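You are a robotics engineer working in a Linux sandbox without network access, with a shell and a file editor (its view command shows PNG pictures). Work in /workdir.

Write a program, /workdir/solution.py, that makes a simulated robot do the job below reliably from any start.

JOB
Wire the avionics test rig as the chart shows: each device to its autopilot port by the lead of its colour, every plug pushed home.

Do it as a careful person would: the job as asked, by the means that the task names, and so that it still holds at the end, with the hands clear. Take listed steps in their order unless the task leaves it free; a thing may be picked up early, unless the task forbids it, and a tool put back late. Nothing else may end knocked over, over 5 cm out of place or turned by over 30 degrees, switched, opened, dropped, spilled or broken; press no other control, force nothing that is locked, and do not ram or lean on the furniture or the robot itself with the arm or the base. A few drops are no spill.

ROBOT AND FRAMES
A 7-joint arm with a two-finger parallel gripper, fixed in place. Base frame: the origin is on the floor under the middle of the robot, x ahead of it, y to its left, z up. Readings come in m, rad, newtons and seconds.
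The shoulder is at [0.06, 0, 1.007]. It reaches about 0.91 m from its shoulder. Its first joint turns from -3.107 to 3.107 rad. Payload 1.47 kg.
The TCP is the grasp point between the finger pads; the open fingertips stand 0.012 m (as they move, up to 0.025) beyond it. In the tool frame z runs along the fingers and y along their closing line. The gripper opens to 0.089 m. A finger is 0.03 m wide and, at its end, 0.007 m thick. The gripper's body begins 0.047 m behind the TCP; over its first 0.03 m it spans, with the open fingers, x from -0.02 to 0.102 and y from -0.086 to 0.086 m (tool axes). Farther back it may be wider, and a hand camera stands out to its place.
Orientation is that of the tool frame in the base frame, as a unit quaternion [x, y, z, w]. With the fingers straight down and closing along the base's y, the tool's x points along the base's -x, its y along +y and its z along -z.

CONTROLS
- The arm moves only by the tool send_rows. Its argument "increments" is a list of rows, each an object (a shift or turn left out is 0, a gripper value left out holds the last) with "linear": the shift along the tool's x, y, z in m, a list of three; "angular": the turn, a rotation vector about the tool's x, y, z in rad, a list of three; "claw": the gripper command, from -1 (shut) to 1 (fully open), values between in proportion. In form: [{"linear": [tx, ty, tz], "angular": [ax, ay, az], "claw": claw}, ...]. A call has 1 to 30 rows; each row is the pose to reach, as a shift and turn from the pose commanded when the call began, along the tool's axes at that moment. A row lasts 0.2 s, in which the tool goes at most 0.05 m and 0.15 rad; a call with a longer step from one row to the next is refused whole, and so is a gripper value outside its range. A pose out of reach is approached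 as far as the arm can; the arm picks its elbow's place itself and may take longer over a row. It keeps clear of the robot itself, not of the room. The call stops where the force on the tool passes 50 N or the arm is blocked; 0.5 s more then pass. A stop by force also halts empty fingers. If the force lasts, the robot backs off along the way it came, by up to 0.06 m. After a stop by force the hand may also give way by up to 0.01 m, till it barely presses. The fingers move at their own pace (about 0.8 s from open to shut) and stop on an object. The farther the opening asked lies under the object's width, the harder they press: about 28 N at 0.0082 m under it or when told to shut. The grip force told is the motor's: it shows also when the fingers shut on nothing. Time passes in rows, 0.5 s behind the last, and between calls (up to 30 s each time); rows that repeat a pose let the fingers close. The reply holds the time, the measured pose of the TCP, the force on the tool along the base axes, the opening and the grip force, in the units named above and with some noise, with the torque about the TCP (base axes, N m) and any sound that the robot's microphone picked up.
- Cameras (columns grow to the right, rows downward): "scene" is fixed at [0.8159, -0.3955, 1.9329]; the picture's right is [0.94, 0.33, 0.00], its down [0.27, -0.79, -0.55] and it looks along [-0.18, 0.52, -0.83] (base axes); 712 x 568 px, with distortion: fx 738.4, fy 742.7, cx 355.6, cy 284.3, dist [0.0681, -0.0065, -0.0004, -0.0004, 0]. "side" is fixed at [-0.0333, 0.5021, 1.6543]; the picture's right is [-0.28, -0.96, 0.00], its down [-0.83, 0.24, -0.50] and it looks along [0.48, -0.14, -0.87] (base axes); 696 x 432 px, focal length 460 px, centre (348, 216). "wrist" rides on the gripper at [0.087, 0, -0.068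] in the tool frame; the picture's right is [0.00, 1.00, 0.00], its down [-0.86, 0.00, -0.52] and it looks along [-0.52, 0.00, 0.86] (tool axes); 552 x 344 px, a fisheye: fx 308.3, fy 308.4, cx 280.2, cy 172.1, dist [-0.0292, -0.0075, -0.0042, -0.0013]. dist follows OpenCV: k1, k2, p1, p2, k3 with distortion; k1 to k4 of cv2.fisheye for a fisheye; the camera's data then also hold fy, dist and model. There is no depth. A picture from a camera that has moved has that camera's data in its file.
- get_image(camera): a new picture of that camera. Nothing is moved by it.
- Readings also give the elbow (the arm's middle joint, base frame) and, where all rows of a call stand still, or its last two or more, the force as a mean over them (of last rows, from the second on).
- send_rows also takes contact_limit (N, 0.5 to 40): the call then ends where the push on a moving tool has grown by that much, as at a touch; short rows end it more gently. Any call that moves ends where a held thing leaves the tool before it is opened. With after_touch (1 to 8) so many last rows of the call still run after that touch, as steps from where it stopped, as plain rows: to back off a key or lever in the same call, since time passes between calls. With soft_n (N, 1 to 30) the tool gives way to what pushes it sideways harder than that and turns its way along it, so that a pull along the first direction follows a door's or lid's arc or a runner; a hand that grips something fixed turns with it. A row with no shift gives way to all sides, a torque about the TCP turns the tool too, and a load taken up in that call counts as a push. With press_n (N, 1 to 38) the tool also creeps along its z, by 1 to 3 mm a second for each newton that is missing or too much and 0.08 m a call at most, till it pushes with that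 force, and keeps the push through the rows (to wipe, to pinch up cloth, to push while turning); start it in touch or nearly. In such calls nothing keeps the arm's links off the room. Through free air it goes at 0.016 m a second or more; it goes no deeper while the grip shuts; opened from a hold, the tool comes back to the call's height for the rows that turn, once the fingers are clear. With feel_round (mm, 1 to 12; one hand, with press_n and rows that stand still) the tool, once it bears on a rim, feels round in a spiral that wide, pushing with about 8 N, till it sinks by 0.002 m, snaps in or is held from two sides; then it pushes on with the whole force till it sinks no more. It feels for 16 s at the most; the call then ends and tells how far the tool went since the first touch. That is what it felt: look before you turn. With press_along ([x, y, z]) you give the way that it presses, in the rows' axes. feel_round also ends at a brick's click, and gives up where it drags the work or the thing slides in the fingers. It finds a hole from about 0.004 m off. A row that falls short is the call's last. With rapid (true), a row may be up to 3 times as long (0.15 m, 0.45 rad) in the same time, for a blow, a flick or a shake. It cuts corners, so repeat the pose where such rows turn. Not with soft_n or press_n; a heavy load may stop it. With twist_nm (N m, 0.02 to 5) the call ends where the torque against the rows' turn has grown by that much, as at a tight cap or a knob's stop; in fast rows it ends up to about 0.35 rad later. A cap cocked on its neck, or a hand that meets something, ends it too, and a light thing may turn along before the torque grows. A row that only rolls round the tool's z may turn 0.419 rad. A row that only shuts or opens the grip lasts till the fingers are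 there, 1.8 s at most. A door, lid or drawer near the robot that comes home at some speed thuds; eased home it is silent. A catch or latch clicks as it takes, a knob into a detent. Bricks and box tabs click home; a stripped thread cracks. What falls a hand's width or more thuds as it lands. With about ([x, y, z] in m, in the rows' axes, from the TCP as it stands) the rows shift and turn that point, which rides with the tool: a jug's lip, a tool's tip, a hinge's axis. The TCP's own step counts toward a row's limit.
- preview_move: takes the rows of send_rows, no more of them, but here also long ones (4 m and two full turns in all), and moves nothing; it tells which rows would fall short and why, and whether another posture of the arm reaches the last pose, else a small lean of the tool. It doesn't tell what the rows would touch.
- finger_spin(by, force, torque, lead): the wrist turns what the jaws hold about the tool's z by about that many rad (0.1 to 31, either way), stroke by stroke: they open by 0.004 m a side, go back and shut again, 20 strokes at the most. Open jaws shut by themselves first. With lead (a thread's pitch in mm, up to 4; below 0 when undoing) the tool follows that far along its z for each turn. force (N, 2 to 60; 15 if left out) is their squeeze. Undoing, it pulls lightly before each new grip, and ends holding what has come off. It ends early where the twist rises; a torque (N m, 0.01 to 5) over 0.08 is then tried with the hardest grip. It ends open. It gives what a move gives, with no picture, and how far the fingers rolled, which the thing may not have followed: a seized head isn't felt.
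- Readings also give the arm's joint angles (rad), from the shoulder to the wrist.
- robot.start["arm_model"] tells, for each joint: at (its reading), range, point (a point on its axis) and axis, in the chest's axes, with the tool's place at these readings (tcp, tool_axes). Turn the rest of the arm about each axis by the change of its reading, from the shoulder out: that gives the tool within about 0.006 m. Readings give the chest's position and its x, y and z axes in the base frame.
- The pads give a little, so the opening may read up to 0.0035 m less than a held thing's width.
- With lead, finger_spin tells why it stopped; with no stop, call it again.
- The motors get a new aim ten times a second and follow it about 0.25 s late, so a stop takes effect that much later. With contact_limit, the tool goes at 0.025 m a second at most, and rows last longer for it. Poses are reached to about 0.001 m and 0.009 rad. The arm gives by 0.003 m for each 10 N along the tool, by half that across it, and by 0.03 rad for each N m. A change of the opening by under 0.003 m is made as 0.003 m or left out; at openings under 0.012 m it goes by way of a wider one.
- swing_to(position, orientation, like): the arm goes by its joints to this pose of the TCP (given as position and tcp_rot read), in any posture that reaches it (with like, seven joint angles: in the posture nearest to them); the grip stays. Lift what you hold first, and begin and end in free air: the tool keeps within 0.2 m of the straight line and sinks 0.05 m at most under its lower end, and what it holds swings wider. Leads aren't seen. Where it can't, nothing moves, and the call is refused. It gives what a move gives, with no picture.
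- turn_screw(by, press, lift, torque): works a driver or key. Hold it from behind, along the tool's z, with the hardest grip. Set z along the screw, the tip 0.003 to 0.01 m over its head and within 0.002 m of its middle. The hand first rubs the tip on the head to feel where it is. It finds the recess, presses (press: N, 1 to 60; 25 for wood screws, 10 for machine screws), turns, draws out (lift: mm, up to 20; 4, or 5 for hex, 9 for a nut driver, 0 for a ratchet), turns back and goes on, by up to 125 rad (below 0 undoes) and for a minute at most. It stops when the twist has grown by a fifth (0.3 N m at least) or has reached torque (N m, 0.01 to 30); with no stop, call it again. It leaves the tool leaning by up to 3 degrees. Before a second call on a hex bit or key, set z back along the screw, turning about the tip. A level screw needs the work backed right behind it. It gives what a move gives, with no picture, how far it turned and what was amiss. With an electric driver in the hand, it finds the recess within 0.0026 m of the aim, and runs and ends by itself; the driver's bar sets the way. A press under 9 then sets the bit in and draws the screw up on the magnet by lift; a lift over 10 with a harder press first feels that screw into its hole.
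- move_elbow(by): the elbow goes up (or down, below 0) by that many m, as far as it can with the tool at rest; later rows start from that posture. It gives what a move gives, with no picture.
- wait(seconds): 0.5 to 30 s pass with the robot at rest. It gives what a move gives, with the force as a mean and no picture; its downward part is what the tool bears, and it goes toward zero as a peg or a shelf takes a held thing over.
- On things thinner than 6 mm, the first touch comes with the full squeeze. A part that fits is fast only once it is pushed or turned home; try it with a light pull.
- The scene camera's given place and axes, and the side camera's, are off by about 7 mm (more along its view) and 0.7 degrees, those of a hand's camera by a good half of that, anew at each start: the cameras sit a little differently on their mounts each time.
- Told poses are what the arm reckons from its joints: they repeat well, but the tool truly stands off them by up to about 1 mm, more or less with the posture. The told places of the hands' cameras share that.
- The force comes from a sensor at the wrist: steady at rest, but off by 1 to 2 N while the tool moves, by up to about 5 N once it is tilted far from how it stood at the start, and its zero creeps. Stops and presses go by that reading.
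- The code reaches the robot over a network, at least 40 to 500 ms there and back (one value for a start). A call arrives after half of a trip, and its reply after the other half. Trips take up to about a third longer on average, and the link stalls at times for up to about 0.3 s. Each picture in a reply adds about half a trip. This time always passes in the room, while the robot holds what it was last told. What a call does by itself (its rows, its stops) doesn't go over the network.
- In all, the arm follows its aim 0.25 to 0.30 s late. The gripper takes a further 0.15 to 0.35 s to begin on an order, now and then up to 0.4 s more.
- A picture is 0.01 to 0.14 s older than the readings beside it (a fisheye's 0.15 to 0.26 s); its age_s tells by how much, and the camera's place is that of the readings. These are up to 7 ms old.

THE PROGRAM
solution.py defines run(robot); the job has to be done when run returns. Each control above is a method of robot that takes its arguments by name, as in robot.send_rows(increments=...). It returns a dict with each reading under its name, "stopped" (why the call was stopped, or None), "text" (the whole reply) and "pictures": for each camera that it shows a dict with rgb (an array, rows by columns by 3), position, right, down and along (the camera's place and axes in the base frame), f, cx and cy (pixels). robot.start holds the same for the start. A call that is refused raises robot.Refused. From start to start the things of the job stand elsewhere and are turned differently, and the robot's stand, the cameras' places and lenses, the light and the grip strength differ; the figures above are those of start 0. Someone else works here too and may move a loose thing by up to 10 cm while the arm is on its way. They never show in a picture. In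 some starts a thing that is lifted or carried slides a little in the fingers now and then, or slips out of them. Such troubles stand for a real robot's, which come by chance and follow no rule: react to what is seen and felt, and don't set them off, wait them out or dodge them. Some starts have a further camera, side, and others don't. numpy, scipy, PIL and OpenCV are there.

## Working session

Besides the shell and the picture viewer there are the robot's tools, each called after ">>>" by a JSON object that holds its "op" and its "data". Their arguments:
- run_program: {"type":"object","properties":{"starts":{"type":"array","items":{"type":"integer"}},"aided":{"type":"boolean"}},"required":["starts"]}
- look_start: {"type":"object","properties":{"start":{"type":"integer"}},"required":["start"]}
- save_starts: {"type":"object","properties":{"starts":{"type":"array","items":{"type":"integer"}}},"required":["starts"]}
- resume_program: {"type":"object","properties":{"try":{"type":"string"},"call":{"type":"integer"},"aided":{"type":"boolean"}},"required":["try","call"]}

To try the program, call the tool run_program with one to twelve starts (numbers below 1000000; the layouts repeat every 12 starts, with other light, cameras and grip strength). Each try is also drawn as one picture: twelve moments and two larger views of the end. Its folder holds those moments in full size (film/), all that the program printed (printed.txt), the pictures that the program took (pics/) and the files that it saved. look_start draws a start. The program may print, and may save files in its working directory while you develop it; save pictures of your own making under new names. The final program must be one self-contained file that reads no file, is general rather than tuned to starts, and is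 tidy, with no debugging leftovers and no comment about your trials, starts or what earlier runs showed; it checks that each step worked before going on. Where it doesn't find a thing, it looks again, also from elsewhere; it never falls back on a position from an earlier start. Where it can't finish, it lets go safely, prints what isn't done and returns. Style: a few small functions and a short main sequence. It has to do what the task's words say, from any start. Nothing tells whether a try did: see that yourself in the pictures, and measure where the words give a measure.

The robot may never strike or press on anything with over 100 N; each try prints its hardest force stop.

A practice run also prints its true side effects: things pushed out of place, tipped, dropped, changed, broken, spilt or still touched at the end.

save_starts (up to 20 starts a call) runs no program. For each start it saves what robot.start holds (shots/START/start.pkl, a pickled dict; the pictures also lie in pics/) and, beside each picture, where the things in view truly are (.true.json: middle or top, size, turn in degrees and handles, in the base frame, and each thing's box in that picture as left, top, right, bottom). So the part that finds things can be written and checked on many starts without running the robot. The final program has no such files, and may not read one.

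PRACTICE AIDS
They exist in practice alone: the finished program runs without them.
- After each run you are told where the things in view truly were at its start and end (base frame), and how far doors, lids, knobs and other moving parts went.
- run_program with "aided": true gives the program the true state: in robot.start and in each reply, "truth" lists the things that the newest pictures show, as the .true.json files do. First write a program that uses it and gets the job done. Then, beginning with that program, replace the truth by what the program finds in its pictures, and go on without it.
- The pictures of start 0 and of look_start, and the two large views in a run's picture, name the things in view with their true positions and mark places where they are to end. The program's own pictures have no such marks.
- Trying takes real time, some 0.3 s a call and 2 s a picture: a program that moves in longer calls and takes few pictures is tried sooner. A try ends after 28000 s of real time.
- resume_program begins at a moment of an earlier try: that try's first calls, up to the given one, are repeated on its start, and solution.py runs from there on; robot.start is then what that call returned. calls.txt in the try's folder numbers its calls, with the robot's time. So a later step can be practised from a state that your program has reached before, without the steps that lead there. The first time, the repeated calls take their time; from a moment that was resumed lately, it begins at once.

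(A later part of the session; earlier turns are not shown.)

View /tmp/ch0.png

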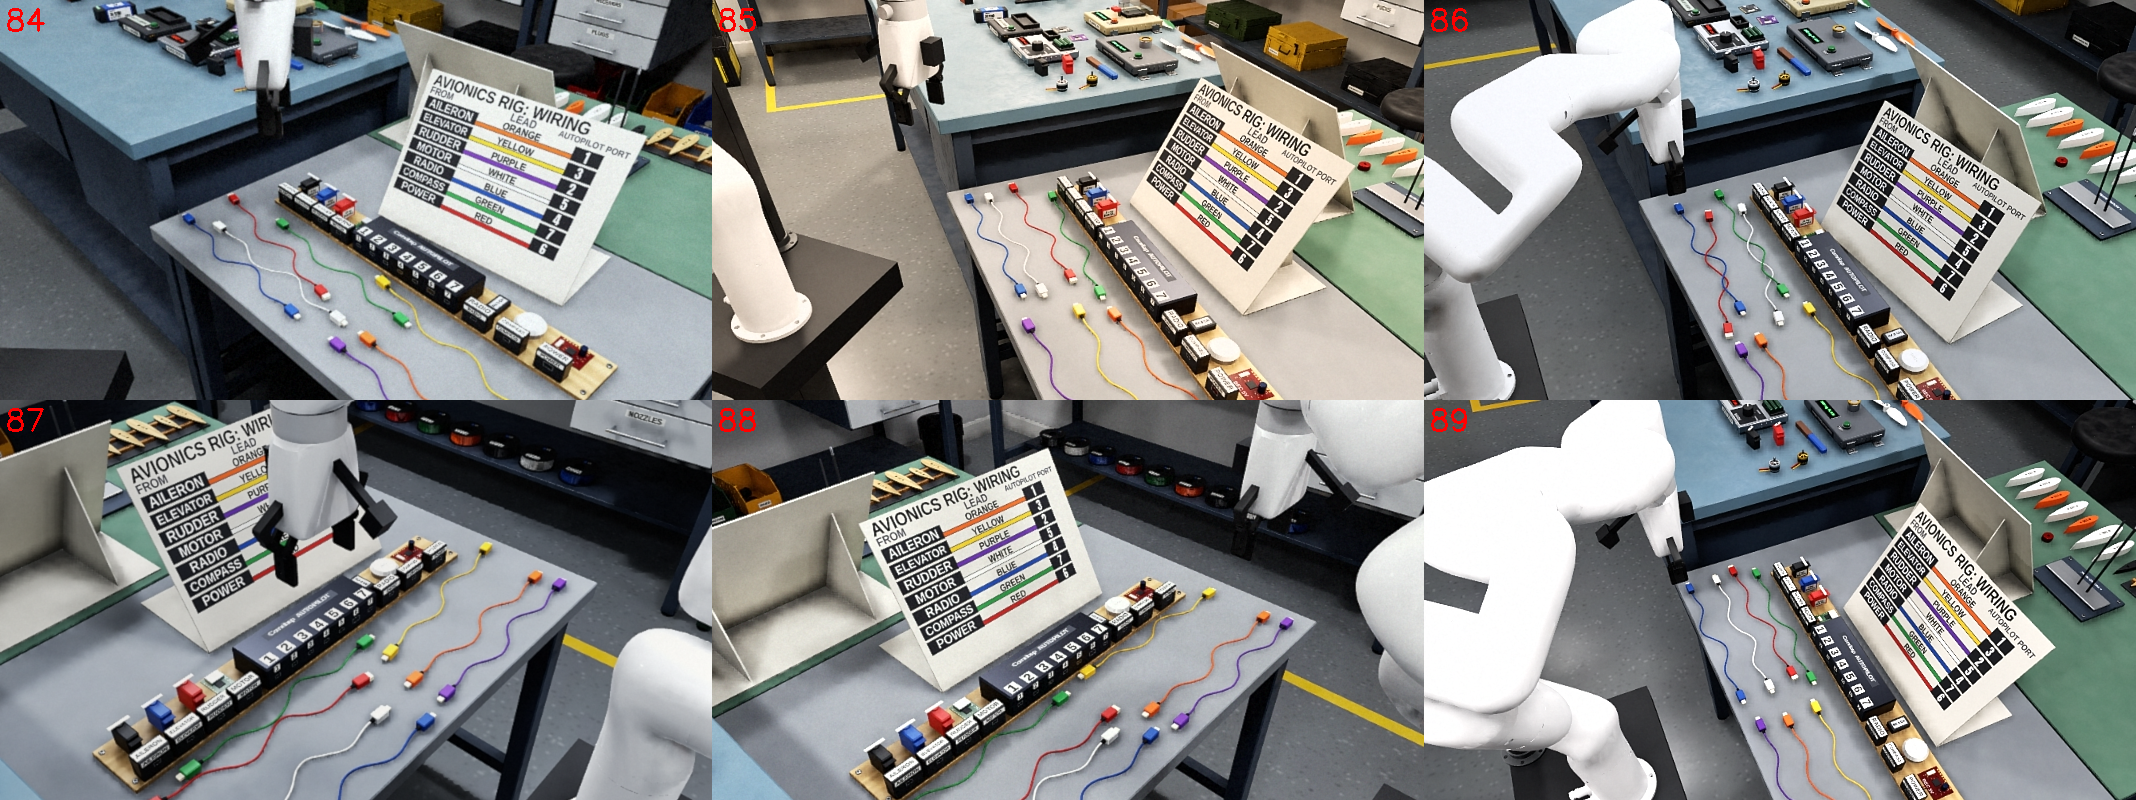

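View /tmp/ch1.png

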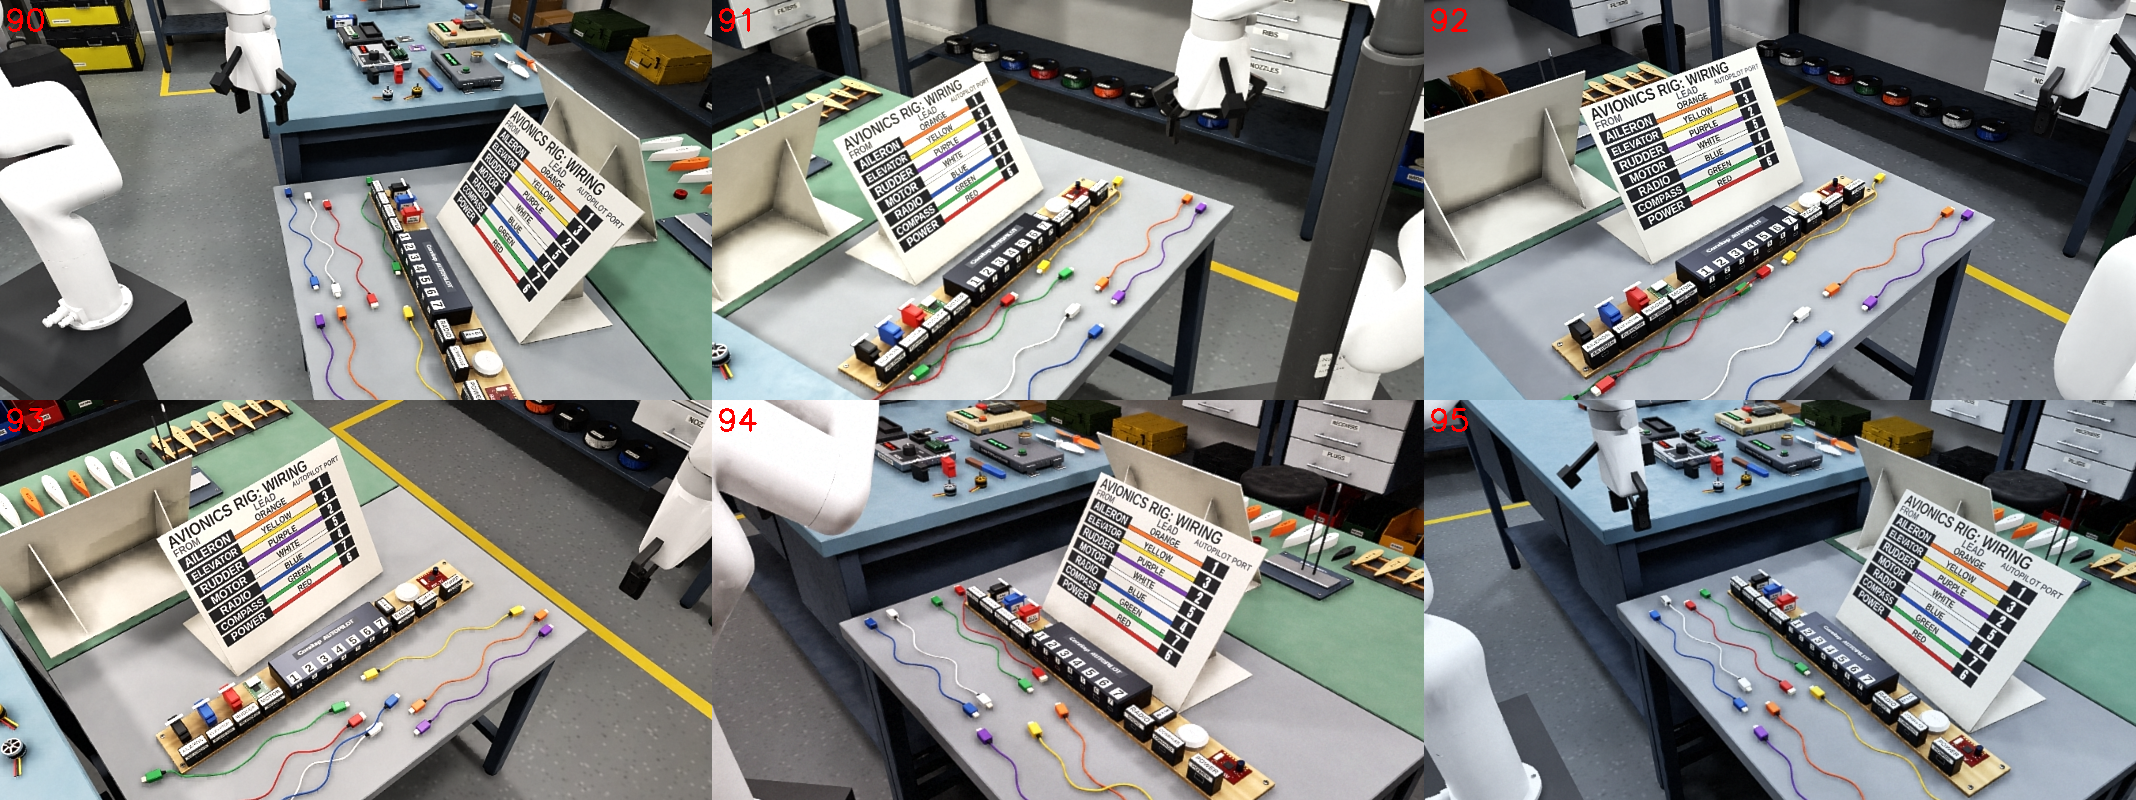

